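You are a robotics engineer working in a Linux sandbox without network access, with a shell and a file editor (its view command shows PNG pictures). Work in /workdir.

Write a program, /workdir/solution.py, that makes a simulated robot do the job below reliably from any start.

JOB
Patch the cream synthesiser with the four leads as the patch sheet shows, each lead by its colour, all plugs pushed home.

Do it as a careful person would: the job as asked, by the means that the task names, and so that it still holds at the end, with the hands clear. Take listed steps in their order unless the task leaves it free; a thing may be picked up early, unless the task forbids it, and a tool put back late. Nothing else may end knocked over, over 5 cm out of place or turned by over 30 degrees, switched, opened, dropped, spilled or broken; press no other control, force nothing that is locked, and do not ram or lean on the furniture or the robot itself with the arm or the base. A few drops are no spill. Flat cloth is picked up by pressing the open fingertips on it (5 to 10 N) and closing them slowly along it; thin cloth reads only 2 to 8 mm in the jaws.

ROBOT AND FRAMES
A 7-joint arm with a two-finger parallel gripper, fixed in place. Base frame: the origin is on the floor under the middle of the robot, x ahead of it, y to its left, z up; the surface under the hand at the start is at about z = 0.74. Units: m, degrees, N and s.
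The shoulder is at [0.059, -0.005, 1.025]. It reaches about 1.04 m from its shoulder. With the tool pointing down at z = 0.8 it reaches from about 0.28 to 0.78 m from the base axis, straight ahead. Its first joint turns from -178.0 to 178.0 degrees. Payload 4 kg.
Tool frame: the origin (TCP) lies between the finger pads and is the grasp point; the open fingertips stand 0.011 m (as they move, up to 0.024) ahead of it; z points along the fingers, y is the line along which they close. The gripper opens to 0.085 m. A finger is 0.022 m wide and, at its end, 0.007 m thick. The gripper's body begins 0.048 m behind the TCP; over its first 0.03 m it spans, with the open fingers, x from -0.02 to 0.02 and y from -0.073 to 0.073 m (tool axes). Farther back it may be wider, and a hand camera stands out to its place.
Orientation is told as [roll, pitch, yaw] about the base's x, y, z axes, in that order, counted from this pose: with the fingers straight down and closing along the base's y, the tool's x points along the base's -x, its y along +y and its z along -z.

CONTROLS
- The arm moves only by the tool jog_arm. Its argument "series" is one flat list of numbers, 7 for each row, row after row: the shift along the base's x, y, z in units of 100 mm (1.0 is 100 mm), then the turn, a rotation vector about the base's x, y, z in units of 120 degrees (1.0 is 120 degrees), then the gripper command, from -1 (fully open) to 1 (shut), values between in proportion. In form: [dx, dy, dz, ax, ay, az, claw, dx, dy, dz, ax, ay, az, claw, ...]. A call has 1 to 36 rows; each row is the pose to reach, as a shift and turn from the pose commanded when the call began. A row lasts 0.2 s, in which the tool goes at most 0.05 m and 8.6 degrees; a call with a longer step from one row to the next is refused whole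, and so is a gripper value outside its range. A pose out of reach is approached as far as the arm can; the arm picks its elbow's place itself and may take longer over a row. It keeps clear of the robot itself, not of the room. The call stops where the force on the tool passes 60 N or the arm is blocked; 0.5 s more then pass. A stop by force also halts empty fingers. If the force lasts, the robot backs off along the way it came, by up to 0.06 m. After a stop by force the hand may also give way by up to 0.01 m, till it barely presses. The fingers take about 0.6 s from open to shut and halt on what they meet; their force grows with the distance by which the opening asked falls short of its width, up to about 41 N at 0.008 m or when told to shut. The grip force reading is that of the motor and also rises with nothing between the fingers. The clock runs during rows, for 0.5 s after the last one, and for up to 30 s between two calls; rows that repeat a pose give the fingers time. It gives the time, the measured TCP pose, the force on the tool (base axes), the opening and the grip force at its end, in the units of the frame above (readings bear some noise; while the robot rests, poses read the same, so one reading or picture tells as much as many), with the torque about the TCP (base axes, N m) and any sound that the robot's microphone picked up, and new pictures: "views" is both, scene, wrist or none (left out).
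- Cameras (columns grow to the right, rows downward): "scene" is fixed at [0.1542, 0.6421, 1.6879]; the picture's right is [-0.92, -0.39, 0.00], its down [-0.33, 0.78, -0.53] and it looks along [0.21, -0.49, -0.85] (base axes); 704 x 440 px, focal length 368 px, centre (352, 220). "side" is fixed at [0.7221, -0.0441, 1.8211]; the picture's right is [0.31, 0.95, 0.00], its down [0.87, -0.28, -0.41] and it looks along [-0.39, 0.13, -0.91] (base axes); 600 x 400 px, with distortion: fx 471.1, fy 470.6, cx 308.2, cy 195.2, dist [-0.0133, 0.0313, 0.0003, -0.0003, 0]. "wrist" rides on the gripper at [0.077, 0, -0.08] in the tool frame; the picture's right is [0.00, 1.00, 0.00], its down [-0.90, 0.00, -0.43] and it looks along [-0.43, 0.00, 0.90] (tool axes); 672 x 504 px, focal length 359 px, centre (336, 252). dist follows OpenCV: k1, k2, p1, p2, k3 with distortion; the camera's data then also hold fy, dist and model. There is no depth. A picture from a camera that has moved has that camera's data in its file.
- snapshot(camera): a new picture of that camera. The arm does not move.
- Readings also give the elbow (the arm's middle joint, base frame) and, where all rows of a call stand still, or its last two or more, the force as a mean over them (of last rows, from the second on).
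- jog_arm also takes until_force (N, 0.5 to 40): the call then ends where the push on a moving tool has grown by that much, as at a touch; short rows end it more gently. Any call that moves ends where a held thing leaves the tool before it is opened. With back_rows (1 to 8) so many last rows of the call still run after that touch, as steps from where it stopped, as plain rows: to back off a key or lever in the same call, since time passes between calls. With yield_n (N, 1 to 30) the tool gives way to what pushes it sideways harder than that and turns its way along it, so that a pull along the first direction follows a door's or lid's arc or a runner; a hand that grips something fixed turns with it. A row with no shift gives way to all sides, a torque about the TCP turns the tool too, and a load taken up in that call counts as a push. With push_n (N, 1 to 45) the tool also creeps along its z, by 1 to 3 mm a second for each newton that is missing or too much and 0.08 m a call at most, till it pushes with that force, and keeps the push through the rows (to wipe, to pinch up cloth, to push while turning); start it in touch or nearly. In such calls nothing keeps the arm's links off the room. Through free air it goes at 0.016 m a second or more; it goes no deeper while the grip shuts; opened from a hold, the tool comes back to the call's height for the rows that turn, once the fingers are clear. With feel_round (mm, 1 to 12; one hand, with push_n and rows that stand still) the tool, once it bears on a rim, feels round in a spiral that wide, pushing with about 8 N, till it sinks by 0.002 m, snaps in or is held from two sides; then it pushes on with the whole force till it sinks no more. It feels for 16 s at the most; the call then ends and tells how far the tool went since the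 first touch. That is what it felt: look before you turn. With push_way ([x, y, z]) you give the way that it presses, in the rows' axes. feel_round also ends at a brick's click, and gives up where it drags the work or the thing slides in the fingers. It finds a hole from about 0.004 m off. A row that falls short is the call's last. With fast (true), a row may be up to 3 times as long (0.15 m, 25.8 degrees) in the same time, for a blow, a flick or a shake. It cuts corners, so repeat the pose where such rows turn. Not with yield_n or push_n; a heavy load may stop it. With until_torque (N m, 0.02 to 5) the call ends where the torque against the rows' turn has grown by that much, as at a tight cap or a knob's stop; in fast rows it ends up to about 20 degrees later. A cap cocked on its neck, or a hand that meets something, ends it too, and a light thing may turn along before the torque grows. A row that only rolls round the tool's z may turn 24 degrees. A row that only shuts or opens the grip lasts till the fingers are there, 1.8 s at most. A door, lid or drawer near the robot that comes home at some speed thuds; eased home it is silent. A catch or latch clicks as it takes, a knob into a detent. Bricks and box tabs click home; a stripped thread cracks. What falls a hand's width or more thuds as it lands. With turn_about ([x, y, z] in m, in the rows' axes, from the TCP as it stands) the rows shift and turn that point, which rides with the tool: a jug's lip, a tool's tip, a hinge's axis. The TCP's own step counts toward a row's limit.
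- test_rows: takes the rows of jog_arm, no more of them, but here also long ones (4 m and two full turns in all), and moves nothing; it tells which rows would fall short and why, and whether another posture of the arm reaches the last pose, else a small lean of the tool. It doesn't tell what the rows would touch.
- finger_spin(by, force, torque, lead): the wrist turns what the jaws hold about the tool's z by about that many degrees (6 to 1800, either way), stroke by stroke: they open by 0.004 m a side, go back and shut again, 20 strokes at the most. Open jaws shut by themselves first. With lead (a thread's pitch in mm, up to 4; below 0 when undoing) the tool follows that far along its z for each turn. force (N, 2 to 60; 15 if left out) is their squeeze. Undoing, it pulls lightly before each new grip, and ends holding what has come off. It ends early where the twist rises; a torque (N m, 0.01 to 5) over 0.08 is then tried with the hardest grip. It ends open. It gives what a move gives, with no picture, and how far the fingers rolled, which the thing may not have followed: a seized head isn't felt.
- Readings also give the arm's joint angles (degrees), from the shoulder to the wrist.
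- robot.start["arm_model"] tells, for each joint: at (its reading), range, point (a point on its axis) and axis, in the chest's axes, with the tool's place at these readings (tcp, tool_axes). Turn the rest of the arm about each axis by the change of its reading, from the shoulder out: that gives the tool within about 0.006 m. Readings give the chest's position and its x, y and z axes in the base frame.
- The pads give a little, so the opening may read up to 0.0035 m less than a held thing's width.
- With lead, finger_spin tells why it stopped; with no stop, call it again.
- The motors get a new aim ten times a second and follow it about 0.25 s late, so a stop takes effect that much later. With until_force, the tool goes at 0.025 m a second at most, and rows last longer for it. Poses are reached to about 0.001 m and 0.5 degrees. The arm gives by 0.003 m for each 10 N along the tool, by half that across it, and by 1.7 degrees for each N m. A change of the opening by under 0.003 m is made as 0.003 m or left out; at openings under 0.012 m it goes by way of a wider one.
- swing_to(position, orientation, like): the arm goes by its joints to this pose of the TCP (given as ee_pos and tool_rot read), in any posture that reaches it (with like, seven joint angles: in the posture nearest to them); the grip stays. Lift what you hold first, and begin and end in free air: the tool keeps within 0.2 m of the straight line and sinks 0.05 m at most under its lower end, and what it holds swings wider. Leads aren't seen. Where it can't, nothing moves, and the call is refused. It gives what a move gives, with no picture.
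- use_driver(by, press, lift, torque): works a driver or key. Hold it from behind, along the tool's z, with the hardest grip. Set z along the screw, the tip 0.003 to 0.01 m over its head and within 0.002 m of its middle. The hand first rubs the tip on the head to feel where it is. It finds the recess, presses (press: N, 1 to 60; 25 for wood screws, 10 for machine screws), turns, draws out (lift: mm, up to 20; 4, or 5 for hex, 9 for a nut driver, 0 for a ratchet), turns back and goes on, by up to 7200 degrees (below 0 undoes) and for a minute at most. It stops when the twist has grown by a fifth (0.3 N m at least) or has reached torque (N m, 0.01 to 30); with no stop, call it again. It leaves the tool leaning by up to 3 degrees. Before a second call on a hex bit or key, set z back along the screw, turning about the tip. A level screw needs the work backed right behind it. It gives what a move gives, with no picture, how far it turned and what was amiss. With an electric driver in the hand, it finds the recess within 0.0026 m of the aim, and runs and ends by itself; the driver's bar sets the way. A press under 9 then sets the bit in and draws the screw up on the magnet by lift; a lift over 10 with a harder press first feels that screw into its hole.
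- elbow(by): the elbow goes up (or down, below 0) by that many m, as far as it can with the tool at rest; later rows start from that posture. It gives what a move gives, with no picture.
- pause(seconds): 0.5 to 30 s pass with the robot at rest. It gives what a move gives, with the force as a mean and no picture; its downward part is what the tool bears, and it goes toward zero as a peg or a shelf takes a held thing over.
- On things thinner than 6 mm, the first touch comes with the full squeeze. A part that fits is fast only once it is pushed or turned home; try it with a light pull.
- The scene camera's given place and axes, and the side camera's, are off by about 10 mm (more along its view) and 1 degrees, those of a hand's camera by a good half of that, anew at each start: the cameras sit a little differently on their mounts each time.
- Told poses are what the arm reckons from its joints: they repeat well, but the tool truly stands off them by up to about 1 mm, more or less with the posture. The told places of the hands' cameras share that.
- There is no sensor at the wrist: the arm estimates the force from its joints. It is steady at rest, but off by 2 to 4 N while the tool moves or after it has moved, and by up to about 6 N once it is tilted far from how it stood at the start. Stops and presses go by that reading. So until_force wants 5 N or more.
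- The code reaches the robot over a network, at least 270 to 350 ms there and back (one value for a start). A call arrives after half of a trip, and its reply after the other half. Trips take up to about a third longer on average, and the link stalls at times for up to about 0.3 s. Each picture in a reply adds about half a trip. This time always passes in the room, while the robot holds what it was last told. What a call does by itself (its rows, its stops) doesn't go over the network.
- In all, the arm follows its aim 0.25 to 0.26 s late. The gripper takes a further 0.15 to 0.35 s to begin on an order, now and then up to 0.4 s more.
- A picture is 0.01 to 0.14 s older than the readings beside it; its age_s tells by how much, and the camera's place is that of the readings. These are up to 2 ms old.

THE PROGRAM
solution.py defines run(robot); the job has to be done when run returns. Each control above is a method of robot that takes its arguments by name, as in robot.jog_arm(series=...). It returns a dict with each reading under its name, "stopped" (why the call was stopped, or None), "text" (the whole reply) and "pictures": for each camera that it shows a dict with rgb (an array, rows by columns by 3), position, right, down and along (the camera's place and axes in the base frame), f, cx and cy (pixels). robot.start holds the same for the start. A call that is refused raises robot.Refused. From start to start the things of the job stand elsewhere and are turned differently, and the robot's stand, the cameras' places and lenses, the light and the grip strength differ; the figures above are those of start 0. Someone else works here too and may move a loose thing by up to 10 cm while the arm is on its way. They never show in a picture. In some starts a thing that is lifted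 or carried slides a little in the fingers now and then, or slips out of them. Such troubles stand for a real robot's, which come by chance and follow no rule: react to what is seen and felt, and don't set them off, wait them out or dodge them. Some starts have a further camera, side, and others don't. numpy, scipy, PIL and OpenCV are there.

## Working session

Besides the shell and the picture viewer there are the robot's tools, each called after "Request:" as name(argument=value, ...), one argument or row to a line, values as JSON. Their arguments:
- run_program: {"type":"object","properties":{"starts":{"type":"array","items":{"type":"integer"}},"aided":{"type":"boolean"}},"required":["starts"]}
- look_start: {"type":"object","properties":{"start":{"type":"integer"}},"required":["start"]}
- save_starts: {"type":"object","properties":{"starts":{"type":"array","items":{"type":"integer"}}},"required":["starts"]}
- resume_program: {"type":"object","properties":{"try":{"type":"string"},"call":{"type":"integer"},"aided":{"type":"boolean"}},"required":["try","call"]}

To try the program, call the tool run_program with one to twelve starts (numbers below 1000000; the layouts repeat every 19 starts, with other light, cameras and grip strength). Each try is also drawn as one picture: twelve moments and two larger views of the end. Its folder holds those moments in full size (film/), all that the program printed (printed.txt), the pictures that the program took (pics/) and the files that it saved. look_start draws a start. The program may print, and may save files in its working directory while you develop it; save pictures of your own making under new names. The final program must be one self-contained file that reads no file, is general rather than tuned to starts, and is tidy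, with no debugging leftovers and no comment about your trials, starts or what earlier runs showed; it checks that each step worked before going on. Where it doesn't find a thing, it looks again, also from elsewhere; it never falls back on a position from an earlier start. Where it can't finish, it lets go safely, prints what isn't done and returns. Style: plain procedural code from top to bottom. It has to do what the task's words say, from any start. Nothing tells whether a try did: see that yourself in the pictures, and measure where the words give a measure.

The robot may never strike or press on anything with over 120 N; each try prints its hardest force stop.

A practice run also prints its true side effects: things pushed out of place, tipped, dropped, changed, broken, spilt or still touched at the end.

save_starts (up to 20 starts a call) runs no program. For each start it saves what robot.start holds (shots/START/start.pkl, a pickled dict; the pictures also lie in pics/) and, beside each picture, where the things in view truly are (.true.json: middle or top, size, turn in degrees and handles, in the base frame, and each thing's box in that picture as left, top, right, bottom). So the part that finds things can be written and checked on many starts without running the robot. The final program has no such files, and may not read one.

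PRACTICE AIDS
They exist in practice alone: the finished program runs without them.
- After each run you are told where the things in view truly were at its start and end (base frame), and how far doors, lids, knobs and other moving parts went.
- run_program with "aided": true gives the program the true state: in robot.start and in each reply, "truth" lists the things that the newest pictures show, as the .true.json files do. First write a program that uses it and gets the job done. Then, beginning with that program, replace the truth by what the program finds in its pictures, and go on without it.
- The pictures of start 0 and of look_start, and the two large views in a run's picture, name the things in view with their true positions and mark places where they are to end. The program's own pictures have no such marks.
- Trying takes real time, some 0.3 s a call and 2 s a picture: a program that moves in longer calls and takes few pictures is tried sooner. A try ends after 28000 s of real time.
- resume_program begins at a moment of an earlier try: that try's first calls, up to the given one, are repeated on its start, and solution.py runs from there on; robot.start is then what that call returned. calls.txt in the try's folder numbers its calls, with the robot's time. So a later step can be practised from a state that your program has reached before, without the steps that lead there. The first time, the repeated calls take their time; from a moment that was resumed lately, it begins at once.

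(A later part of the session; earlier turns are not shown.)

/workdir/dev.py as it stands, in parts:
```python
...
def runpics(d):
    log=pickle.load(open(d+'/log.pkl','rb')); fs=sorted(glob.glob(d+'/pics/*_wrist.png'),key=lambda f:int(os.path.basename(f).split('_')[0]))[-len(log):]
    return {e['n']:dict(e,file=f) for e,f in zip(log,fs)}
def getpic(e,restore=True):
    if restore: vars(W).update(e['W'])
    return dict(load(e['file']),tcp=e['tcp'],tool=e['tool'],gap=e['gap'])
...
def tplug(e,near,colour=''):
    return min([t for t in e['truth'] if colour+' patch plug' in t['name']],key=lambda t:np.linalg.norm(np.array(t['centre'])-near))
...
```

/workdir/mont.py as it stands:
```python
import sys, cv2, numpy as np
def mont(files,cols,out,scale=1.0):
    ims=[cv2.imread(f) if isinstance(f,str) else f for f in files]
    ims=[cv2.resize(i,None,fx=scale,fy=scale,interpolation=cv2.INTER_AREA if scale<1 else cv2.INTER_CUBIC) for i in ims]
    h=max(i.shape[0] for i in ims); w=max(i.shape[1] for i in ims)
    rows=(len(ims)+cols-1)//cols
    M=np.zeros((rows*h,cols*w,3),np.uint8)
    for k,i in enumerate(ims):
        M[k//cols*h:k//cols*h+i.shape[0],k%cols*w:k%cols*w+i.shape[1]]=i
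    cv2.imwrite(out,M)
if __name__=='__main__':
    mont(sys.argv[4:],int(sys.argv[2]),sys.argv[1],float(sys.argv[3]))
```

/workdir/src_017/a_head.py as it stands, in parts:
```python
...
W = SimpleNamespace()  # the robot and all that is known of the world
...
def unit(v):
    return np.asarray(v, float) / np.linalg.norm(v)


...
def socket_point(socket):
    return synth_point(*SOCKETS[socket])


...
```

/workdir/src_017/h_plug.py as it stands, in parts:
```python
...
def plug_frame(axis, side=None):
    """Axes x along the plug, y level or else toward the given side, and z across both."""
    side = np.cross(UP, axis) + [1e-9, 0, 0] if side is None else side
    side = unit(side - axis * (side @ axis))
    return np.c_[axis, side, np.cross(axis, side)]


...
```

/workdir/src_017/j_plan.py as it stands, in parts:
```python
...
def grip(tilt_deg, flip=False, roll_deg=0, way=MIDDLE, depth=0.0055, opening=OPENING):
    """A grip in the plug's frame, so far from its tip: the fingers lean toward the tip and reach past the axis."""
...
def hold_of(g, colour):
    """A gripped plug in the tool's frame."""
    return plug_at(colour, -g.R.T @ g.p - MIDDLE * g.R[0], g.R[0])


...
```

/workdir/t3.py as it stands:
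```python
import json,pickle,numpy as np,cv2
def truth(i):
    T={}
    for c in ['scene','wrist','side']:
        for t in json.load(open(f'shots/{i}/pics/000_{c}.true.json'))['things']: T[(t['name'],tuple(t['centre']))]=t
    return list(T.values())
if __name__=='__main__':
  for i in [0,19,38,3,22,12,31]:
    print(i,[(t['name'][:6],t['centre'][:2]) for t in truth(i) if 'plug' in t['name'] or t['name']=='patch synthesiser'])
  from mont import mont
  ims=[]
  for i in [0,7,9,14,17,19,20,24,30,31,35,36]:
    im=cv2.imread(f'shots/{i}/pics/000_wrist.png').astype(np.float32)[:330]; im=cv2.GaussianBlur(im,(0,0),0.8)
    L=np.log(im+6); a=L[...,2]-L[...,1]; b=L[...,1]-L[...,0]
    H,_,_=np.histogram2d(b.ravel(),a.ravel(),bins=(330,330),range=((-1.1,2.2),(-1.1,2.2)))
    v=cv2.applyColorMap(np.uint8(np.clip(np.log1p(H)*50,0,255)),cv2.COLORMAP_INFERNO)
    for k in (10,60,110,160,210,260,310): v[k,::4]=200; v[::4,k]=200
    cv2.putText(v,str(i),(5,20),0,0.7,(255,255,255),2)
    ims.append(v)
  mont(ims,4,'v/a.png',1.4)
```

```bash
cd /workdir; cat src/e_room.py src/i_survey.py; sed -n 95,160p src/c_synth.py; cat dev.py | head -70; cat tr.sh; cat mkres.py
```

```text
# ---------------------------------------------------------------- room for the hand

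MAP_STEP = 0.002
MAP = level_grid(np.array([0.55, 0.1, 0.0]), 0.45, 0.7, MAP_STEP)


def cell(points):
    index = np.rint((points[..., :2] - MAP[0, 0, :2]) / MAP_STEP).astype(int)
    return np.clip(index[..., 0], 0, MAP.shape[0] - 1), np.clip(index[..., 1], 0, MAP.shape[1] - 1)


def widen(image, radius):
    n = 2 * int(round(radius / MAP_STEP)) + 1
    return cv2.dilate(image, cv2.getStructuringElement(cv2.MORPH_ELLIPSE, (n, n)))


def raise_bar(heights, a, b, radius, top):
    layer = np.zeros(heights.shape, np.float32)
    ends = [tuple(int(k) for k in cell(np.asarray(end))[::-1]) for end in (a, b)]
    cv2.line(layer, *ends, float(top), int(round(2 * radius / MAP_STEP)))
    np.maximum(heights, layer, out=heights)


def update_room(loose=(), carried=None):
    """Height maps of what the hand must not hit, also widened for palm and arm, and of what it is to pass over."""
    heights = (W.table + W.clutter).astype(np.float32)
    wires, ceiling = np.zeros_like(heights), np.zeros_like(heights)
    if W.sheet is not None:
        right, back = ((MAP - W.sheet[:3]) @ heading(W.sheet[3] + k) for k in (0, np.pi / 2))
        under = (abs(right) < 0.22) & (back > -0.105) & (back < 0.115)
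        heights[under] = W.table + np.clip((back[under] + 0.085) / np.tan(SHEET_LEAN), 0.025, 0.275)
    if W.synth is not None:
        u, v = synth_uv(MAP)
        heights[off_synth(MAP) < 0.001] = W.synth[2]
        heights[(abs(abs(u) - 0.18) < 0.007) & (abs(v) < SYNTH_HALF[1] + 0.003)] = W.synth[2] + 0.003
        for knob in KNOBS:
            raise_bar(heights, synth_point(*knob), synth_point(*knob), 0.014, W.synth[2] + 0.026)
        for socket, colour in W.seated.items():
            raise_bar(heights, socket_point(socket), socket_point(socket), 0.009, W.synth[2] + 0.048)
            if colour != carried and colour in W.courses:
                points = synth_point(*W.courses[colour])
                np.maximum.at(wires, cell(points), points[:, 2] + 0.004)
            elif colour != carried:
                raise_bar(wires, socket_point(socket), socket_point(socket), 0.15, W.synth[2] + 0.2)
        ceiling[off_synth(MAP) < 0.1] = W.synth[2] + 0.08
    fixed = heights.copy()
    for plug in loose:
        for first, last, radius in ((0.003, PIN, PIN_RADIUS), (PIN + 0.006, BARREL_END, BARREL_RADIUS)):
            a, b = plug.tip - first * plug.axis, plug.tip - last * plug.axis
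            raise_bar(heights, a, b, radius, max(a[2], b[2]) + radius)
    wires = widen(wires, 0.016)
    W.room = SimpleNamespace(fixed=fixed, fingers=heights, palm=widen(heights, 0.008) + 0.005, wires=wires,
                             arm=ndimage.maximum_filter(heights, 55) + 0.055, ceiling=np.maximum(wires, ceiling))


def box_points(x, y, z, step):
    axes = [np.linspace(a, b, int(np.ceil((b - a) / step)) + 1) for a, b in (x, y, z)]
    points = np.stack(np.meshgrid(*axes, indexing="ij"), -1)
    shell = np.ones(points.shape[:3], bool)
    shell[1:-1, 1:-1, 1:-1] = False
    return points[shell]


def finger_points(gap):
    """Points on the fingers in the tool's frame, for the narrow openings that are used here."""
    points = []
    for z in np.r_[0.024:-0.03:-0.005]:
        thick = np.interp(-z, [-0.024, 0.0, 0.027], [0.007, 0.011, 0.019])
        points += [(x, side * (gap / 2 + y), z) for x in np.linspace(-0.011, 0.011, 5) for side in (-1, 1)
                   for y in (0, thick / 2, thick)]
    return np.array(points)


def palm_points():
    """Points on the finger links, the gripper's body, the camera and the wrist in the tool's frame."""
    rings = [(r * np.cos(a), r * np.sin(a), z) for z, r in [(-0.085, 0.038)] + [(z, 0.047) for z in np.r_[-0.1:-0.32:-0.02]]
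             for a in np.r_[0:2 * np.pi:0.3]]
    return np.concatenate([
        rings,
        box_points((-0.016, 0.016), (-0.034, 0.034), (-0.043, -0.031), 0.012),
        box_points((-0.02, 0.02), (-0.05, 0.05), (-0.06, -0.045), 0.014),
        box_points((-0.02, 0.02), (-0.066, 0.066), (-0.09, -0.064), 0.014),
        box_points((-0.052, -0.027), (-0.03, 0.03), (-0.124, -0.088), 0.014),
        box_points((0.03, 0.092), (-0.016, 0.016), (-0.11, -0.083), 0.014),
        box_points((0.09, 0.101), (-0.016, 0.016), (-0.12, -0.1), 0.014),
        box_points((0.04, 0.083), (-0.046, 0.046), (-0.172, -0.141), 0.015)])


PALM = palm_points()
HAND = np.r_[PALM, finger_points(OPENING)[::4]]


def height_over(heights, points, p, R):
    placed = points @ R.transpose(0, 2, 1) + p[:, None]
    return (placed[..., 2] - heights[cell(placed)]).min(1)


def hand_room(p, R, gap):
    """For rows of tool poses: the least height of the hand over what lies under it."""
    return np.minimum(height_over(W.room.fingers, finger_points(gap), p, R), height_over(W.room.palm, PALM, p, R))


def sinking(heights, p, R, points=HAND):
    """For rows of tool poses: how far the hand is below the heights."""
    return np.maximum(0, -height_over(heights, points, p, R))


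def arm_room(q):
    points = forward(q)[2]
    links = points[:, 3, None] + np.linspace(0, 1, 6)[:, None] * (points[:, 5] - points[:, 3])[:, None]
    return (links[..., 2] - W.room.arm[cell(links)]).min(1)


# ---------------------------------------------------------------- looking round

def map_table(pic):
    """From a picture of the whole table: where it is bare, and where coloured heaps lie on it."""
    rgb = sample(blur(pic["rgb"], 1) * unhidden(pic)[..., None], project(pic, MAP + W.table * UP))
    u, v = synth_uv(MAP)
    round_synth = (abs(u) < 0.24) & (abs(v) < 0.16)
    off_wood, light = np.linalg.norm(chroma(rgb) - W.wood, axis=-1), rgb[..., 0]
    wood = (off_wood < 0.18) & (light > 0.62 * np.median(light[round_synth & (off_wood < 0.1)]))
    wood = widen(1 - widen(1 - wood.astype(np.uint8), 0.004), 0.004)
    W.bare = 1 - widen(1 - widen(wood, 0.016), 0.016)
    heap = (off_wood > 0.25) & (np.linalg.norm(chroma(rgb), axis=-1) > 0.5) & (W.bare == 0) & ~round_synth
    W.clutter = 0.09 * widen(1 - widen(1 - heap.astype(np.uint8), 0.016), 0.024)


def map_cables(pics):
    """Note where leads lie on the table or the panel, as far as all the pictures show it."""
    points = MAP + (support(MAP) + 0.002)[..., None] * UP
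    pixels = [project(pic, points) for pic in pics]
    shown = np.min([sample(unhidden(pic), at) for pic, at in zip(pics, pixels)], 0) > 0.5
    for colour in COLOURS:
        marks = [(sample(colour_map(pic, colour), at) > 0.6).astype(np.uint8) for pic, at in zip(pics, pixels)]
        agreed = np.max(marks, 0) & np.min([widen(mark, 0.002) for mark in marks], 0)
        W.cables[colour][shown] = agreed[shown]


def overview(place=(0.54, 0.13)):
    return look_at(np.r_[place, W.table], 0.63, [slanted(np.pi, 6)], np.radians([0, -20, 20]))


def close_views(place, distance=0.25):
    """Two pictures of a place from different sides."""
    directions = [slanted(azimuth, 20) for azimuth in np.radians(np.r_[0:360:45])] + [-UP]
    first = look_at(place, distance, directions)
    if first is None:
        return []
    sight = unit(place - np.array(first["position"]))
    second = look_at(place, distance, [d for d in directions + [slanted(a, 35) for a in np.r_[0:6.2:0.785]]
                                       if d @ sight < np.cos(np.radians(26))])
    return [first] if second is None else [first, second]


def map_courses(pics):
    """Note where the leads that stand in the panel run, in the synthesiser's frame, and where their loose ends are."""
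    for colour in set(W.seated.values()):
        traces = [trace_cable(pics, colour, anchor, UP, CABLE_LENGTH) for anchor in anchors(colour)]
        points = np.concatenate([course[sure > 0.15] for course, sure in traces])
        W.courses[colour] = (*synth_uv(points), points[:, 2] - W.synth[2])
        if len(traces) == 1 and len(pics) == 3 and traces[0][1][-10:].mean() > 0.4:
            W.last_seen[colour] = traces[0][0][-1]


def look_over():
    """Look at the whole panel from three sides, to see where it stands and how high the leads reach."""
    update_room()
    target, tops, pics = synth_point(0, 0.01, 0.04), W.synth[3] + np.radians([90, 70, 110, -90, -70, -110]), []
    bearing = np.arctan2(target[1], target[0])
    for side in (-1, 0, 1) if W.p[1] < W.synth[1] else (1, 0, -1):
        for azimuth, distance in ((85, 0.48), (110, 0.45), (110, 0.38)):
            azimuths = bearing + np.radians((side * azimuth or 180) + np.array([-10, 10]))
            slants = (22, 27) if side else (26, 33)
            pic = look_at(target, distance, [slanted(a, slant) for a in azimuths for slant in slants], tops)
            if pic is not None:
                pics.append(pic)
                break
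    if pics:
        follow_synth(pics)
    if len(pics) >= 2:
        map_courses(pics)
    update_room()
    trace('wires', len(pics), {c: round(float(v[2].max(initial=0)), 3) for c, v in W.courses.items()})


def likely_places(colour):
    """Places to look for a lead's plugs: where they were last, then what wider looks suggest, then all over."""
    if colour in W.last_seen:
        yield W.last_seen[colour]
    for centre in ((0.54, 0.13), (0.5, -0.1), (0.5, 0.4)):
        pic = overview(centre)
        for pixel in [] if pic is None else thick_spots(pic, colour)[:3]:
            place = on_level(pic, pixel, W.table + BARREL_RADIUS)
            if support(on_level(pic, pixel, W.synth[2])) > W.table:
                place = on_level(pic, pixel, W.synth[2] + BARREL_RADIUS)
            if W.room.fixed[cell(place)] < W.synth[2] + 0.05 and np.linalg.norm(place[:2]) < 0.9:
                yield place
    for u, v in ((0.27, 0), (0, -0.15), (-0.27, 0), (0, 0.12), (0.45, 0), (-0.45, 0)):
        yield synth_point(u, v, -0.04)


def survey(colour):
    """Find the loose plugs of a lead and what lies round them. Gives the plugs of that lead."""
    for place in likely_places(colour):
        for _ in range(2):
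            update_room()
            pics = close_views(place)
            if pics and follow_synth(pics):
                update_room()
            plugs = find_plugs(pics, colour) if pics else []
            if not plugs:
                break
            place = np.mean([p.middle for p in plugs if np.linalg.norm(p.middle - plugs[0].middle) < 0.1], 0)
            if all(sample(unhidden(pic), project(pic, plugs[0].tip - np.c_[[0.02, 0.08]] * plugs[0].axis)[None]).min()
                   for pic in pics):
                break
        if plugs:
            W.last_seen[colour] = place
            W.loose = plugs + [p for other in COLOURS if other != colour and free_sockets(other)
                               for p in find_plugs(pics, other)]
            map_cables(pics)
            return plugs
    return []


def feel_panel():
    """Touch the panel between its sockets with the shut fingers, which gives its height and the table's."""
    set_fingers(0.0)
    R = np.array([turn(yaw * UP) @ TOOL_DOWN for yaw in np.radians(np.r_[0:360:30])])
    q = postures(np.tile(synth_point(0, -0.02, 0.024 + 0.04), (len(R), 1)), R)[1]
    if len(q) and travel(q[np.argmin(strain(q) + effort(q, W.q))]):
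        felt = touch_down(0.025, step=0.005) or touch_down(0.03)
        if felt and abs(W.p[2] - 0.024 - W.synth[2]) < 0.012:
            W.synth[2] = W.p[2] - 0.024
            W.table = W.synth[2] - SYNTH_HEIGHT
        jog(0.1 * UP)
    set_fingers(OPENING)


def locate_synth():
    """Find the synthesiser from high above. Gives the picture, or None."""
    for centre in ((0.54, 0.13), (0.5, -0.05), (0.5, 0.3), (0.62, 0.13)):
        pic = overview(centre)
        fit, pose = (0, None) if pic is None else search_synth(pic)
        if fit > 0.4:
            W.synth = pose
            return pic
    return None


def measure_synth():
    """Look at the holes from all round, to measure the synthesiser's place and the camera's mount."""
    pics, W.mount = [], np.zeros(6)
    rounds = ([(0, 20, 0.26), (70, 40, 0.2), (140, 15, 0.24), (0, 42, 0.18), (-70, 40, 0.2), (-140, 15, 0.24)],
              [(35, 25, 0.22), (105, 25, 0.28), (-35, 25, 0.22), (-105, 25, 0.28)])
    for views in rounds:
        for azimuth, slant, distance in views:
            side = W.synth[3] + np.radians(90 + azimuth)
            pic = look_at(synth_point(0, -0.02), distance, [slanted(side, slant)], side + np.radians([0, -15, 15]))
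            pics += [] if pic is None else [pic]
        if pics and calibrate(pics):
            W.print = panel_print(pics, 0)
            return True
    return False


def inspect():
    """Look at the standing plugs from low down. Forgets those that are gone, and gives those that stand proud."""
    pics = []
    for slants, distance in (((45, 52), 0.33), ((35, 40), 0.3)):
        for u, side in ((0.04, -30), (0, -90), (-0.04, -150), (-0.04, 170), (0.04, 10)) if len(pics) < 3 else ():
            directions = [slanted(W.synth[3] + np.radians(side + k), slant) for k in (-15, 0, 15) for slant in slants]
            pic = look_at(synth_point(u, -0.02, 0.02), distance, directions)
            pics += [] if pic is None else [pic]
    if not pics:
        return list(W.unsnapped)
    follow_synth(pics)
    trace('inspect', len(pics), [(s, *np.round(standing_height(pics, s), 4)) for s in W.seated])
    proud = []
    for socket, colour in list(W.seated.items()):
        height, fit = standing_height(pics, socket)
        del W.seated[socket]
        if fit < 0.48 and sum(socket in find_holes(pic, 0.002, 0.003) for pic in pics) >= min(2, len(pics)):
            continue
        W.seated[socket] = colour
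        if fit > 0.48 and height > 0.0035 or socket in W.unsnapped and (fit < 0.48 or height > 0.0015):
            proud.append(socket)
    return proud


def find_patch():
    """Look at the sheet till it has been read."""
    target = synth_point(0, 0.28, 0.07)
    for aside, distance in ((0, 0.48), (0, 0.45), (0.15, 0.5), (-0.15, 0.5), (0, 0.38)):
        front = W.synth[3] - np.pi / 2
        pic = look_at(target + aside * heading(W.synth[3]), distance, [slanted(front, slant) for slant in (26, 32)],
                      front + np.radians([180, 160, 200]))
        if pic is not None:
            pose = search_sheet(pic)
            patch = read_sheet(pic, pose)
            if patch:
                W.sheet, W.patch = pose, patch
                return True
            if np.linalg.norm(pose[:3] - target) < 0.25:
                target = pose[:3]
    return False
        return x

    fit = least_squares(lambda y: np.r_[misses(filled(y)).ravel() / 0.0003, y], np.zeros(len(free)), loss="soft_l1")
    x = filled(fit.x)
    W.synth, W.mount = x[:4], x[4:]
    return np.linalg.norm(misses(x), axis=1)


def calibrate(pics):
    """Measure the camera's mount and the synthesiser's pose from pictures of its holes."""
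    for count, shift, slack in ((1, 0.024, 0.006), (len(pics), 0.02, 0.005), (len(pics), 0.002, 0.003)):
        holes = [find_holes(pic, shift, slack) for pic in pics[:count]]
        if not any(holes):
            return False
        misses = fit_synth(pics, holes, True)
    return sum(len(seen) >= 4 for seen in holes) >= 3 and np.median(misses) < 0.0006


PRINT_STEP, PRINT_RANGE = 0.0015, 0.126


def panel_print(pics, border):
    """The dark marks that the pictures show at the panel's level, on a grid in the synthesiser's frame."""
    grid = level_grid(np.zeros(3), SYNTH_HALF[0] + border, SYNTH_HALF[1] + border, PRINT_STEP)
    points, total, count = synth_point(grid[..., 0], grid[..., 1]), 0.0, 0.0
    for pic in pics:
        pixels, sight = project(pic, points), points - camera_pose(pic)[0]
        seen = sample(unhidden(pic), pixels) * (-sight[..., 2] / (sight**2).sum(-1) > 1.1).astype(np.float32)
        grey = sample(blur(log_grey(pic), 0.6), pixels)
        total += np.clip(blur(grey * seen, 3) / (blur(seen, 3) + 1e-3) - blur(grey, 0.5), -0.15, 0.15) * (seen > 0.99)
        count += seen
    return (total / np.maximum(count, 1)).astype(np.float32)


def match_print(pics):
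    """The pose near the known one at which the panel's print fits the pictures best, and how well it does."""
    image, best = panel_print(pics, PRINT_RANGE), (W.synth, 0.0)
    for yaw in np.radians(np.r_[-24:25:1.5]):
        rotation = cv2.getRotationMatrix2D((np.array(W.print.shape[::-1]) - 1) / 2, np.degrees(yaw), 1)
        score = cv2.matchTemplate(image, cv2.warpAffine(W.print, rotation, W.print.shape[::-1]), cv2.TM_CCORR)
        _, top, _, at = cv2.minMaxLoc(score / (W.print**2).sum())
        if top > best[1]:
            best = (np.r_[synth_point(*(np.array(at[::-1]) * PRINT_STEP - PRINT_RANGE)), W.synth[3] + yaw], top)
    return best


def follow_synth(pics):
    """Follow the synthesiser if the pictures show that it has been moved. Tells whether it was."""
    before, (pose, fit) = W.synth, match_print(pics)
    if fit < 0.16:
        return False
    W.synth = pose
    holes = [find_holes(pic, 0.005, 0.003) for pic in pics]
    measured = sum(map(len, holes)) >= 5 and np.median(fit_synth(pics, holes, False)) < 0.001
    if not measured:
        W.synth = pose
    if apart(W.synth, before) < (0.002 if measured and fit > 0.3 else 0.007):
        W.synth = before
        return False
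    trace('MOVED', fit, measured, W.synth - before)
    return True
import glob, json, pickle, time, sys, os
for _f in sorted(glob.glob('/workdir/src/[a-y]_*.py')): exec(compile(open(_f).read(),_f,'exec'))
from mont import mont
from t3 import truth
def load(f):
    c={k:(np.array(v) if isinstance(v,list) else v) for k,v in json.load(open(f[:-4]+'.json')).items()}
    c['rgb']=cv2.imread(f)[...,::-1].copy(); return c
def true_synth(i):
    T=truth(i%19)+truth(i%19+19); s=[t for t in T if t['name']=='patch synthesiser'][0]
    return np.r_[s['centre'][:2],0.798,np.radians(s['yaw'])]
np.set_printoptions(suppress=True,precision=4,linewidth=200)
W.table=0.74; W.mount=np.zeros(6)
def logs(pat='runs/008_*'):
    return {int(d.split('start')[1]):pickle.load(open(d+'/log.pkl','rb')) for d in sorted(glob.glob(pat))}
def bgr(p): return p['rgb'][...,::-1].copy()
def setup(log):
    W.table=0.74; W.mount=np.zeros(6); W.seated={}
    W.synth=search_synth(log[0][1])[1]; pics=[e[1] for e in log if e[0]=='cal']
    return calibrate(pics),pics
def setup2(i,log):
    read_arm(pickle.load(open(f'shots/{i}/start.pkl','rb')))
    for e in log:
        p,R=forward(e[2][None])[:2]; e[1].update(tcp=p[0],tool=R[0],gap=0.085 if e[0] in('over','sheet','cal') else 0.024)
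    setup(log); W.wood=wood_colour(log[0][1])
def draw(pic,plugs,im=None):
    im=bgr(pic) if im is None else im
    for p in plugs:
        a=project(pic,p.tip-np.array([0,0.03,0.062,0.074])[:,None]*p.axis)
        for k in a: cv2.circle(im,tuple(int(j) for j in np.rint(k*8)),14,(255,0,255) if p.flat else (0,255,255),-1,cv2.LINE_AA,3)
    return im
def runpics(d):
    log=pickle.load(open(d+'/log.pkl','rb')); fs=sorted(glob.glob(d+'/pics/*_wrist.png'),key=lambda f:int(os.path.basename(f).split('_')[0]))[-len(log):]
    return {e['n']:dict(e,file=f) for e,f in zip(log,fs)}
def getpic(e,restore=True):
    if restore: vars(W).update(e['W'])
    return dict(load(e['file']),tcp=e['tcp'],tool=e['tool'],gap=e['gap'])
def showpics(d,ns,cols=3,scale=0.7,crop=None):
    P=runpics(d); ims=[]
    for n in ns:
        n=max(k for k in P if k<=n); im=cv2.imread(P[n]['file'])
        if crop: im=im[crop[0]:crop[1],crop[2]:crop[3]].copy()
        cv2.putText(im,str(n),(5,22),0,0.8,(255,0,255),2); ims.append(im)
    mont(ims,cols,'/workdir/v/a.png',scale)
VERB=False
def trace(*a,**k):
    if VERB: print(*a)
def tplug(e,near,colour=''):
    return min([t for t in e['truth'] if colour+' patch plug' in t['name']],key=lambda t:np.linalg.norm(np.array(t['centre'])-near))
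def draw_strokes(pic,tip,axis,crop=(170,470,280,396),z=4):
    im=cv2.resize((255*(bgr(pic)[crop[0]:crop[1],crop[2]:crop[3]]/255.)**0.7).astype(np.uint8),None,fx=z,fy=z,interpolation=cv2.INTER_CUBIC)
    side=unit(np.cross(axis,camera_pose(pic)[0]-tip)); toward=np.cross(side,axis)
    way,r,a=STROKES[:3,:,None]
    for u in project(pic,tip-way*axis+r*(np.cos(a)*toward+np.sin(a)*side)):
        cv2.circle(im,tuple(int(k) for k in np.rint(((u-[crop[2],crop[0]]+0.5)*z-0.5)*8)),14,(0,255,255),-1,cv2.LINE_AA,3)
    return im
def loadW(d,n):
    import gzip
    W.failed_grips=[]; vars(W).update(pickle.load(gzip.open('/workdir/runs/%s/W%03d.pkl.gz'%(d,n))))
def why(d,n,colour):
    loadW(d,n); print('==',d,n,colour,W.synth)
    for plug in [p for p in W.loose if p.colour==colour]:
        update_room([o for o in W.loose if o is not plug],colour)
        g=rate_grips(PLUGGING_GRIPS,plug); m=rate_grips(MOVING_GRIPS,plug); r=resting_places(plug)
        print(np.round(synth_uv(plug.middle),3),plug.axis.round(2),'plugging',[(round(float(c),2),x.kind[0],x.kind[2]) for c,x,_ in g[:3]],'moving',[(round(float(c),2),x.kind) for c,x,_ in m[:2]],'places',len(r))
    for s in free_sockets(colour):
        for t in (46,55):
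            o=rate_pluggings(hold_of(grip(t),colour),s,W.q); print(' ',s,t,len(o),[(round(float(c),2),np.degrees(q).round().astype(int).tolist()) for c,q in o[:1]])
def loadW2(d,n):
    """state at a survey, with the pictures of that survey"""
    W.moves={c:0 for c in COLOURS}; W.courses={}; W.unsnapped=set(); loadW(d,n)
sed -e 's/np.float64//g; s/array//g; s/  */ /g; s/\[ /[/g; s/ \]/]/g; s/(\[/[/g; s/\])/]/g; s/((\([-0-9.]*\)), \([-0-9]*\)),*/\1:\2/g; s/(\([-0-9.]*\))/\1/g' runs/$1/trace.txt | grep -Ev "${2:-zzzz}" | cut -c1-${3:-170}
# python3 mkres.py code.py TRY:CALL ...  -> solution.py that restores W and runs code.py's go()
import sys,glob,gzip,pickle,base64,re,os
states={}
for a in sys.argv[2:]:
    d,n=a.split(':'); n=int(n); d='runs/'+d
    f=max((f for f in glob.glob(d+'/W*.pkl.gz') if int(re.findall(r'W(\d+)',f)[0])<=n),key=lambda f:int(re.findall(r'W(\d+)',f)[0]))
    S=pickle.load(gzip.open(f)); log=pickle.load(open(d+'/log.pkl','rb'))
    S.update([e for e in log if e['n']<=n][-1]['W'])
    t=[float(l.split()[1]) for l in open(d+'/calls.txt') if l.split()[0]==str(n)][0]
    states[t]=base64.b64encode(gzip.compress(pickle.dumps(S))).decode()
os.system('sh build.sh')
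open('solution.py','a').write('\nSTATES=%r\n'%states+open(sys.argv[1]).read()+'''
def _run(robot):
    import gzip,base64
    S=pickle.loads(gzip.decompress(base64.b64decode(STATES[min(STATES,key=lambda t:abs(t-robot.start['time_s']))])))
    W.failed_grips=[]; W.wires={c:np.zeros(MAP.shape[:2],np.float32) for c in COLOURS}
    vars(W).update(S); W.robot=robot; note(robot.start); W.opening=0.0 if W.gap<0.018 else OPENING; update_room()
    go()
''')
```

```bash
cd /workdir; ls runs | tail -8; for s in 8 16 5 15; do echo == $s; sh tr.sh 017_start$s 'zzz' 130 | grep -A1 -E 'leant|NOLEAN' | grep -v '^--' ; done; sed -n 70,100p dev.py
```

```text
016_start0
016_start16
016_start5
016_start8
017_start15
017_start16
017_start5
017_start8
== 8
107 245 leant 0.0137 [0.5 0.6 0.8] [-0.0001 0.001 -0.0009]
109 249 hold 0.8732 [0.0243 -0.0003 0.067] 57.8708
160 362 leant 0.0065 [0.1 -0.8 2.8] [-0.0004 -0.0008 0.0006]
170 386 wires 3 {'blue': 0.077}
195 436 leant 0.0 [1.2 -0.8 0.1] [-0.0003 -0.0003 -0.0012]
206 459 wires 3 {'blue': 0.077}
235 520 leant 0.0141 [6.5 3.8 21.7] [0.0006 0.004 -0.0015]
237 523 hold 0.8236 [0.0159 -0.0009 0.05] 55.8574
374 840 leant 0.0141 [1.9 0.5 -0.7] [0.0011 -0.0001 0.0004]
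376 844 hold 0.9205 [0.0239 0.0011 0.0641] 55.3627
439 981 leant 0.0141 [1.9 0.6 -0.2] [0.0005 -0.0002 -0.0001]
441 985 hold 0.8595 [0.0217 0.0011 0.0606] 56.2303
490 1095 leant 0.0144 [1.2 0.7 0.3] [-0.0001 0.0011 -0.0002]
492 1099 hold 0.6348 [0.0223 0.0078 0.0756] 56.4403
== 16
101 241 leant 0.014 [0.4 2.5 -0.4] [-0.0008 -0.0005 0.]
103 244 hold 0.6039 [-0.0277 -0.0002 0.0651] 86.9036
164 372 leant 0.0064 [0.5 -0.7 1.1] [-0.0007 -0.0002 0.0006]
174 400 wires 3 {'blue': 0.068}
244 561 leant 0.0145 [-1.1 1.3 2.] [0.0004 0. -0.0002]
246 565 hold 0.4998 [-0.0081 -0.0028 0.0818] 86.8825
283 655 leant 0.014 [-0.7 2.4 2.6] [-0. 0.0001 0.0003]
285 659 hold 0.877 [0.0233 0.0007 0.0631] 55.3624
434 958 leant 0.014 [0. 2.4 1.8] [0.0006 -0.0011 0.0002]
436 962 hold 0.8259 [0.0183 0.0011 0.0571] 54.9632
654 1456 leant 0.0064 [-0.2 0.6 3.2] [0.0008 0.0013 0.0032]
664 1481 wires 3 {'blue': 0.067, 'red': 0.071, 'yellow': 0.08, 'green': 0.074}
689 1546 leant 0.0136 [1.5 1.4 1.1] [0.0001 -0. 0.0001]
691 1549 hold 0.6596 [-0.0061 -0.0017 0.0491] 78.9036
735 1656 leant 0.014 [3. -0.1 -1.6] [0.0001 -0.0005 0.0005]
737 1660 hold 0.6162 [-0.0109 -0.0023 0.0526] 78.6767
779 1763 leant 0.014 [0.5 0.6 -0.5] [0.0006 -0. 0.]
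781 1767 hold 0.5825 [-0.0224 -0.0002 0.0506] 80.8403
827 1874 leant 0.0064 [1.2 0. 3.7] [0.0007 0.0003 0.0036]
837 1899 wires 3 {'blue': 0.068, 'red': 0.079, 'yellow': 0.079, 'green': 0.073}
874 1987 leant 0.014 [0. -1.4 0.8] [-0.0003 0.0005 0.0003]
876 1990 hold 0.5806 [-0.0348 -0.0011 0.0525] 69.6464
== 5
98 240 NOLEAN [0.3805 -0.0801 0.7547] 0.014
108 266 wires 3 {'yellow': 0.064}
220 518 leant 0.014 [1. 0.1 0.] [-0.0003 0.0008 0.0002]
222 522 hold 0.8033 [0.0144 -0.0005 0.0606] 63.1217
275 646 leant 0.014 [0.4 2.4 1.1] [0.0003 -0.0003 0.0002]
277 650 hold 0.873 [0.0269 -0.0025 0.0685] 56.3198
328 771 leant 0.0137 [0. 1.1 1.8] [0.0007 0.0002 0.0008]
330 775 hold 0.7774 [0.0173 -0.0003 0.0562] 54.9824
== 15
149 372 leant 0.014 [-0.6 -0.7 3.2] [0.0006 0.0001 0.0004]
151 376 hold 0.8176 [0.0166 -0.0001 0.0549] 55.4903
247 588 leant 0.014 [0.4 -0.3 -2.7] [0. -0.0003 -0.0009]
249 592 hold 0.9208 [0.0265 0.0011 0.0666] 56.1288
298 712 leant 0.0137 [0.2 1.6 -1.1] [0.0004 0.0005 0.]
300 716 hold 0.8389 [0.0188 0.0003 0.0571] 55.7069
406 938 leant 0.0137 [-0.3 -0.2 2.8] [-0.0004 0.0006 -0.0004]
408 942 hold 0.9102 [0.0247 -0.0004 0.0632] 55.5962
454 1045 leant 0.014 [1. 1.2 -1.9] [-0. -0. 0.0004]
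456 1049 hold 0.8962 [0.0238 0.0014 0.0636] 54.7187
    W.moves={c:0 for c in COLOURS}; W.courses={}; W.unsnapped=set(); loadW(d,n)
    P=runpics('/workdir/runs/'+d); ns=[k for k in sorted(P) if k<=n][-2:]; pics=[getpic(P[k],False) for k in ns]
    for p in W.loose: p.pics=pics
    if hasattr(W,'wires') and not W.courses: W.courses={c:(np.zeros(0),)*3 for c in COLOURS}
    return pics
def say(plan):
    if plan is None: return 'NONE'
    s='%.2f %s %s'%(plan.cost,plan.grip.kind,plan.socket)
    if plan.there is not None:
        p,R=(k[0] for k in forward(plan.there[None])[:2]); h=hold_of(plan.grip,'')
        s+=' to %s by %.3f turn %d'%(np.round(synth_uv(p),2),np.linalg.norm((p+R@h.middle-plan.plug.middle)[:2]),np.degrees(np.arccos(np.clip(R@h.axis@plan.plug.axis,-1,1))))
    return s
class Fake:
    class Refused(Exception): pass
    def __init__(s): s.q=W.q.copy(); s.t=0; s.n=0
    def reply(s):
        p,R=forward(s.q[None])[:2]; s.n+=1
        return {'ee_pos':p[0],'tool_rot':rpy_of(R[0]),'joint angles':np.degrees(s.q),'force':[0,0,0],'finger_gap':W.opening,'text':'','stopped':None}
    def swing_to(s,position,orientation,like): s.t+=1+abs(np.radians(like)-s.q).max(); s.q=np.radians(like); return s.reply()
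    def jog_arm(s,series,**k):
        p,R=forward(s.q[None])[:2]; s.t+=0.8+(np.linalg.norm(series[-7:-4])*4 if 'until_force' in k else len(series)/35)
        for r in np.reshape(series,(-1,7)): s.q=inverse(p+r[:3]/10,turn(np.radians(r[3:6]*120))@R,s.q[None],10,False)[0][0][:]
        return s.reply()
    def snapshot(s,camera):
        R=W.R; along=R@[-0.43,0,0.903]; right=R[:,1]
        return {'pictures':{'wrist':dict(rgb=np.zeros((504,672,3),np.uint8),position=W.p+R@CAMERA_IN_TOOL,right=right,down=np.cross(along,right),along=along,f=359,cx=336,cy=252)}}
```

```bash
cd /workdir; cat > t30.py <<'E'
from dev import *
def rel(e,colour=''):
    t=tplug(e,e['tcp']+e['tool']@[0,0,0.03],colour); return t
ims=[]
for s,ns in ((16,(101,164,244,654,689,735,779,874)),(8,(160,195,235,490))):
    P=runpics('runs/017_start%d'%s)
    for n in ns:
        e=P[n]; t=rel(e); R=e['tool']; fr=plug_frame(unit(R[:,2]*[1,1,0]))
        g=grip(55); mid=e['tcp']+R@hold_of(g,'').middle
        print(s,n,t['name'],'centre-expected(along,side,up)',((np.array(t['centre'])-mid)@fr*1000).round(1),'z',t['centre'][2],{k:v for k,v in t.items() if k not in('name','centre','box','size')}, 'handyaw',np.degrees(np.arctan2(fr[1,0],fr[0,0])).round())
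        im=cv2.imread(e['file'])[130:504,186:486].copy(); cv2.putText(im,'%d:%d'%(s,n),(5,22),0,0.8,(255,0,255),2); ims.append(im)
mont(ims,6,'v/a.png',1.0)
E
python3 t30.py
```

```text
16 101 blue patch plug centre-expected(along,side,up) [-17.5  -1.3  -0.1] z 0.747 {'yaw': 111.0, 'tilt': 90, 'foot_top_z': [0.738, 0.756]} handyaw -165.0
16 164 blue patch plug centre-expected(along,side,up) [-31.7  -1.6   0.4] z 0.748 {'yaw': 146.0, 'tilt': 82, 'foot_top_z': [0.733, 0.763]} handyaw -121.0
16 244 red patch plug centre-expected(along,side,up) [14.4  3.9  0. ] z 0.747 {'yaw': 70.0, 'tilt': 90, 'foot_top_z': [0.739, 0.755]} handyaw 150.0
16 654 green patch plug centre-expected(along,side,up) [-25.2  -1.   -3.3] z 0.747 {'yaw': 163.0, 'tilt': 87, 'foot_top_z': [0.736, 0.759]} handyaw -105.0
16 689 green patch plug centre-expected(along,side,up) [-16.7  -1.4  -0.2] z 0.747 {'yaw': 169.0, 'tilt': 90, 'foot_top_z': [0.737, 0.757]} handyaw -104.0
16 735 green patch plug centre-expected(along,side,up) [-17.2  -1.9  -0.7] z 0.747 {'yaw': 169.0, 'tilt': 90, 'foot_top_z': [0.737, 0.757]} handyaw -105.0
16 779 green patch plug centre-expected(along,side,up) [-18.8  -1.3  -0.1] z 0.747 {'yaw': 170.0, 'tilt': 90, 'foot_top_z': [0.737, 0.757]} handyaw -105.0
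16 874 green patch plug centre-expected(along,side,up) [-20.   -2.4  -0.5] z 0.747 {'yaw': 177.0, 'tilt': 90, 'foot_top_z': [0.737, 0.757]} handyaw -105.0
8 160 yellow patch plug centre-expected(along,side,up) [-30.   -0.3  -0.3] z 0.747 {'yaw': -39.0, 'tilt': 86, 'foot_top_z': [0.737, 0.758]} handyaw -105.0
8 195 yellow patch plug centre-expected(along,side,up) [-51.2 -11.    2.3] z 0.748 {'yaw': -35.0, 'tilt': 85, 'foot_top_z': [0.736, 0.759]} handyaw -120.0
8 235 yellow patch plug centre-expected(along,side,up) [-6.4  0.6  1.6] z 0.747 {'yaw': 150.0, 'tilt': 90, 'foot_top_z': [0.739, 0.755]} handyaw -119.0
8 490 green patch plug centre-expected(along,side,up) [16.7 -3.4  0.3] z 0.747 {'yaw': -55.0, 'tilt': 90, 'foot_top_z': [0.74, 0.754]} handyaw -135.0
```

View /workdir/v/a.png

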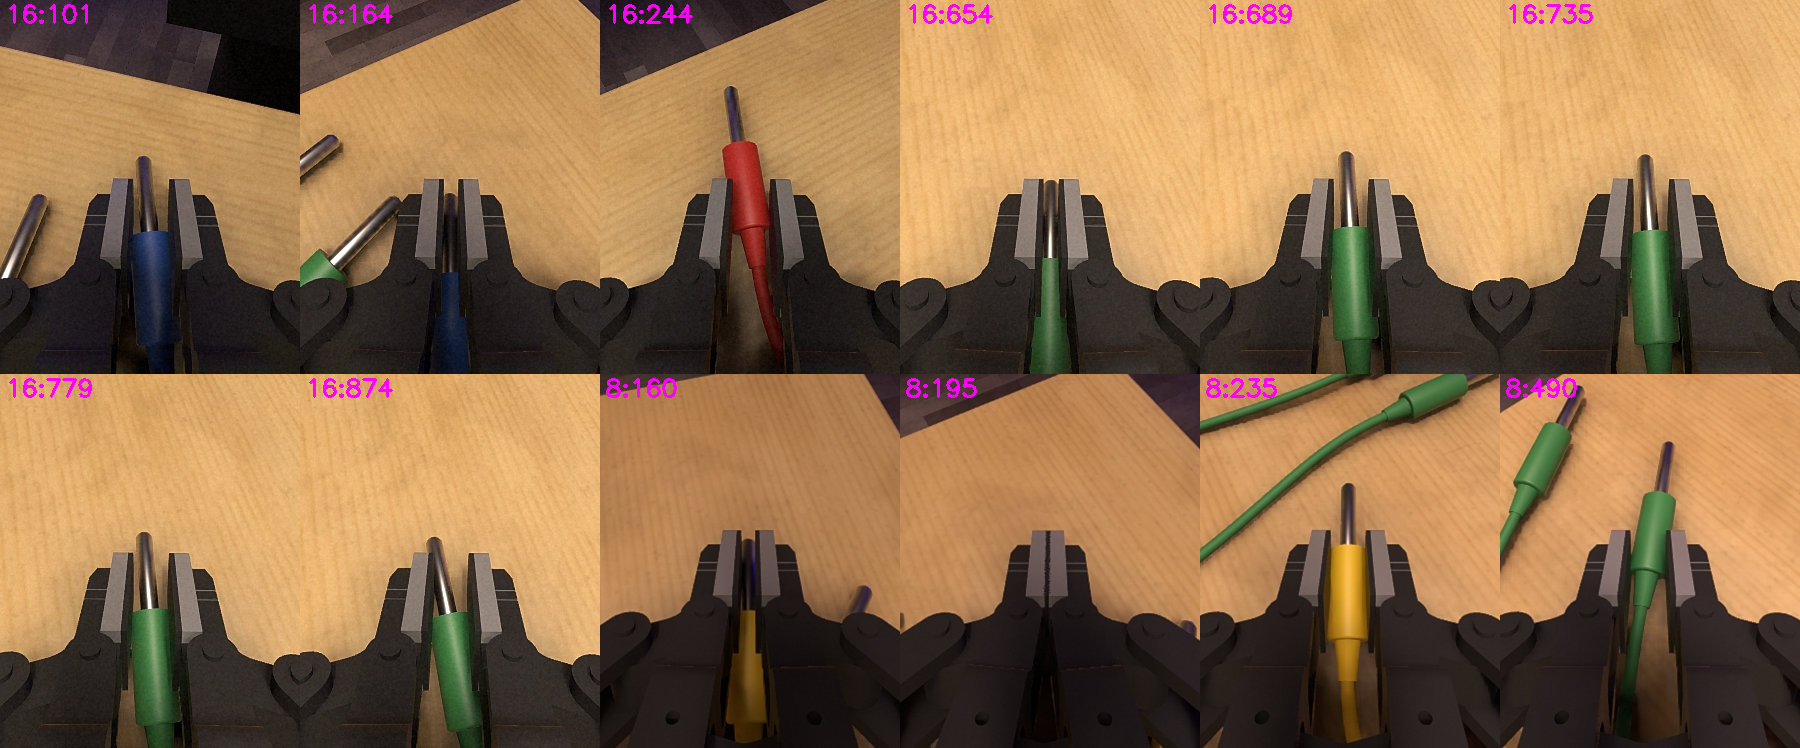

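```bash
cd /workdir; sh tr.sh 017_start16 'zzz' 150 | awk '$1>=283 && $1<=330' | grep -v -E 'holes' | head -40; echo; sh tr.sh 017_start15 'zzz' 170 | awk '$1>=100 && $1<=118'; sed -n 108,116p runs/017_start15/calls.txt | cut -c1-200
```

```text
283 655 leant 0.014 [-0.7 2.4 2.6] [-0. 0.0001 0.0003]
285 659 hold 0.877 [0.0233 0.0007 0.0631] 55.3624
290 669 hold 0.8731 [0.0235 0.001 0.0626] 54.7791
290 669 offset [0.0001 0.0002 0.] 8
290 669 aim [-0.0002 -0. 0.0553] 0.3527
292 674 hold 0.8422 [0.0233 0.0007 0.0625] 55.1058
292 674 offset [-0.0001 0.0003 0.] 9
292 674 aim [-0.0001 0.0001 0.0164] 0.1293
294 678 entered [-0.0002 0.0002 0.0009] [0.8 0.2 -0.6]
295 680 entered [-0.0002 0.0004 0.0009] [0.8 0. -1.1]
296 680 MISS
299 685 entered [-0.0004 0.0016 0.0007] [0.8 -0.3 -0.1]
300 687 entered [-0.0005 0.0019 0.0007] [0.8 -0.5 -0.4]
301 687 MISS
304 692 entered [0.0007 -0.0014 0.0006] [0.4 0.7 -0.9]
305 694 entered [0.0007 -0.0013 0.0007] [0.6 0.1 -0.8]
306 694 MISS
309 698 entered [-0.0013 -0.0004 0.0007] [1.4 -0.3 -1.6]
310 700 entered [-0.0012 -0.0005 0.0006] [0.7 -0.3 -2.3]
311 700 MISS
314 705 entered [0.0014 0.0004 0.0007] [0.2 -1.2 -1.4]
315 707 entered [0.0022 0.0011 0.0004] [0.3 -1. -2.4]
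316 707 MISS
319 710 hold 0.8317 [0.0232 0.0004 0.062] 55.017
319 710 offset [-0. -0.0003 0.] 8
319 710 aim [-0.0012 0.0004 0.0164] 0.4154
321 714 entered [0.0009 -0. 0.0008] [0.7 0. -0.8]
322 716 entered [0.0008 0.0002 0.0008] [0.7 0.2 -1.5]
323 716 MISS
326 721 entered [0.0002 0.0011 0.0009] [-0.6 0.1 -1.3]
327 723 entered [0.0001 0.0014 0.0009] [0.1 0.2 -2.]
328 723 MISS

104 262 survey blue [([0.4102, -0.2006, 0.7469], [-0.79, -0.61, -0.02], 0.82)]
104 262 plan 2.588 (50, False, -10, 0.046) 0.024 False (1, 1) [-4. 57. 7. 78. 23. 86. -138.]
110 282 again 0.9453 1.0 0.8205
113 289 TEXT stopped in row 1: the force on the tool passed its limit at 60 N (the readings are from after the stop); the commanded pose is now the measured one 
113 289 gripped 0.016 [0.4 0.8 0.1]
114 292 NOPICK False 0.0
108 278.2 s swing_to
109 281.5 s jog_arm
110 281.9 s snapshot
111 285.0 s jog_arm
112 287.4 s jog_arm
113 288.8 s jog_arm
114 292.1 s jog_arm
115 300.2 s jog_arm
116 303.9 s swing_to
```

```bash
cd /workdir; cat > t31.py <<'E'
from dev import *
ims=[]
P=runpics('runs/017_start16')
for n in [k for k in P if 283<=k<=346][:8]:
    e=P[n]; pic=getpic(e); t=tplug(e,e['tcp']+e['tool']@[0,0,0.03],'red'); R=e['tool']; h=W.hold
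    est=e['tcp']+R@(h.tip-0.037*h.axis)
    print(n,'true-est centre',((np.array(t['centre'])-est)*1000).round(1),'true-socket',((np.array(t['centre'])-socket_point((0,0)))*1000).round(1),t['yaw'],t['tilt'],t['foot_top_z'], W.synth)
    im=cv2.imread(e['file'])[130:504,186:486].copy(); cv2.putText(im,'%d'%(n),(5,22),0,0.8,(255,0,255),2); ims.append(im)
print([t for t in e['truth'] if 'synth' in t['name']][0])
P=runpics('runs/017_start15')
for n in [k for k in P if 100<=k<=118][:4]:
    e=P[n]; im=cv2.imread(e['file'])[130:504,186:486].copy(); cv2.putText(im,'%d'%(n),(5,22),0,0.8,(255,0,255),2); ims.append(im)
mont(ims,6,'v/a.png',1.0)
E
python3 t31.py
```

```text
283 true-est centre [ 1.2 -0.9 -0.3] true-socket [-241.   301.1  -51.1] 74.0 90 [0.74, 0.754] [ 0.4999  0.1664  0.7981 -1.8663]
285 true-est centre [ 1.3 -0.8  0.2] true-socket [-241.   301.1    8.9] 72.0 90 [0.799, 0.814] [ 0.4999  0.1664  0.7981 -1.8663]
290 true-est centre [-0.8 -0.9 -1.2] true-socket [-1.  -0.9 90.9] -68.0 9 [0.851, 0.927] [ 0.4999  0.1664  0.7981 -1.8663]
292 true-est centre [-0.9 -1.4 -1.4] true-socket [-1.  -0.9 51.9] -68.0 9 [0.813, 0.888] [ 0.4999  0.1664  0.7981 -1.8663]
296 true-est centre [-0.7 -0.7 -1. ] true-socket [-1.   0.1 36.9] -68.0 9 [0.797, 0.873] [ 0.4999  0.1664  0.7981 -1.8663]
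301 true-est centre [-1.4 -1.2 -0.8] true-socket [-2.   1.1 36.9] -68.0 9 [0.797, 0.873] [ 0.4999  0.1664  0.7981 -1.8663]
306 true-est centre [-1.6 -1.  -0.8] true-socket [-1.  -1.9 36.9] -68.0 9 [0.797, 0.873] [ 0.4999  0.1664  0.7981 -1.8663]
311 true-est centre [-1.7 -0.8 -0.7] true-socket [-3.  -0.9 36.9] -68.0 10 [0.797, 0.873] [ 0.4999  0.1664  0.7981 -1.8663]
{'name': 'patch synthesiser oscillator knob', 'centre': [0.598, 0.269, 0.807], 'handles': [[0.598, 0.269, 0.808]], 'moves': 'turns', 'axis': [0.0, 0.0, -1.0], 'pivot': [0.598, 0.269, 0.798], 'now': 135.0, 'shut_open': [0.0, 270.0]}
```

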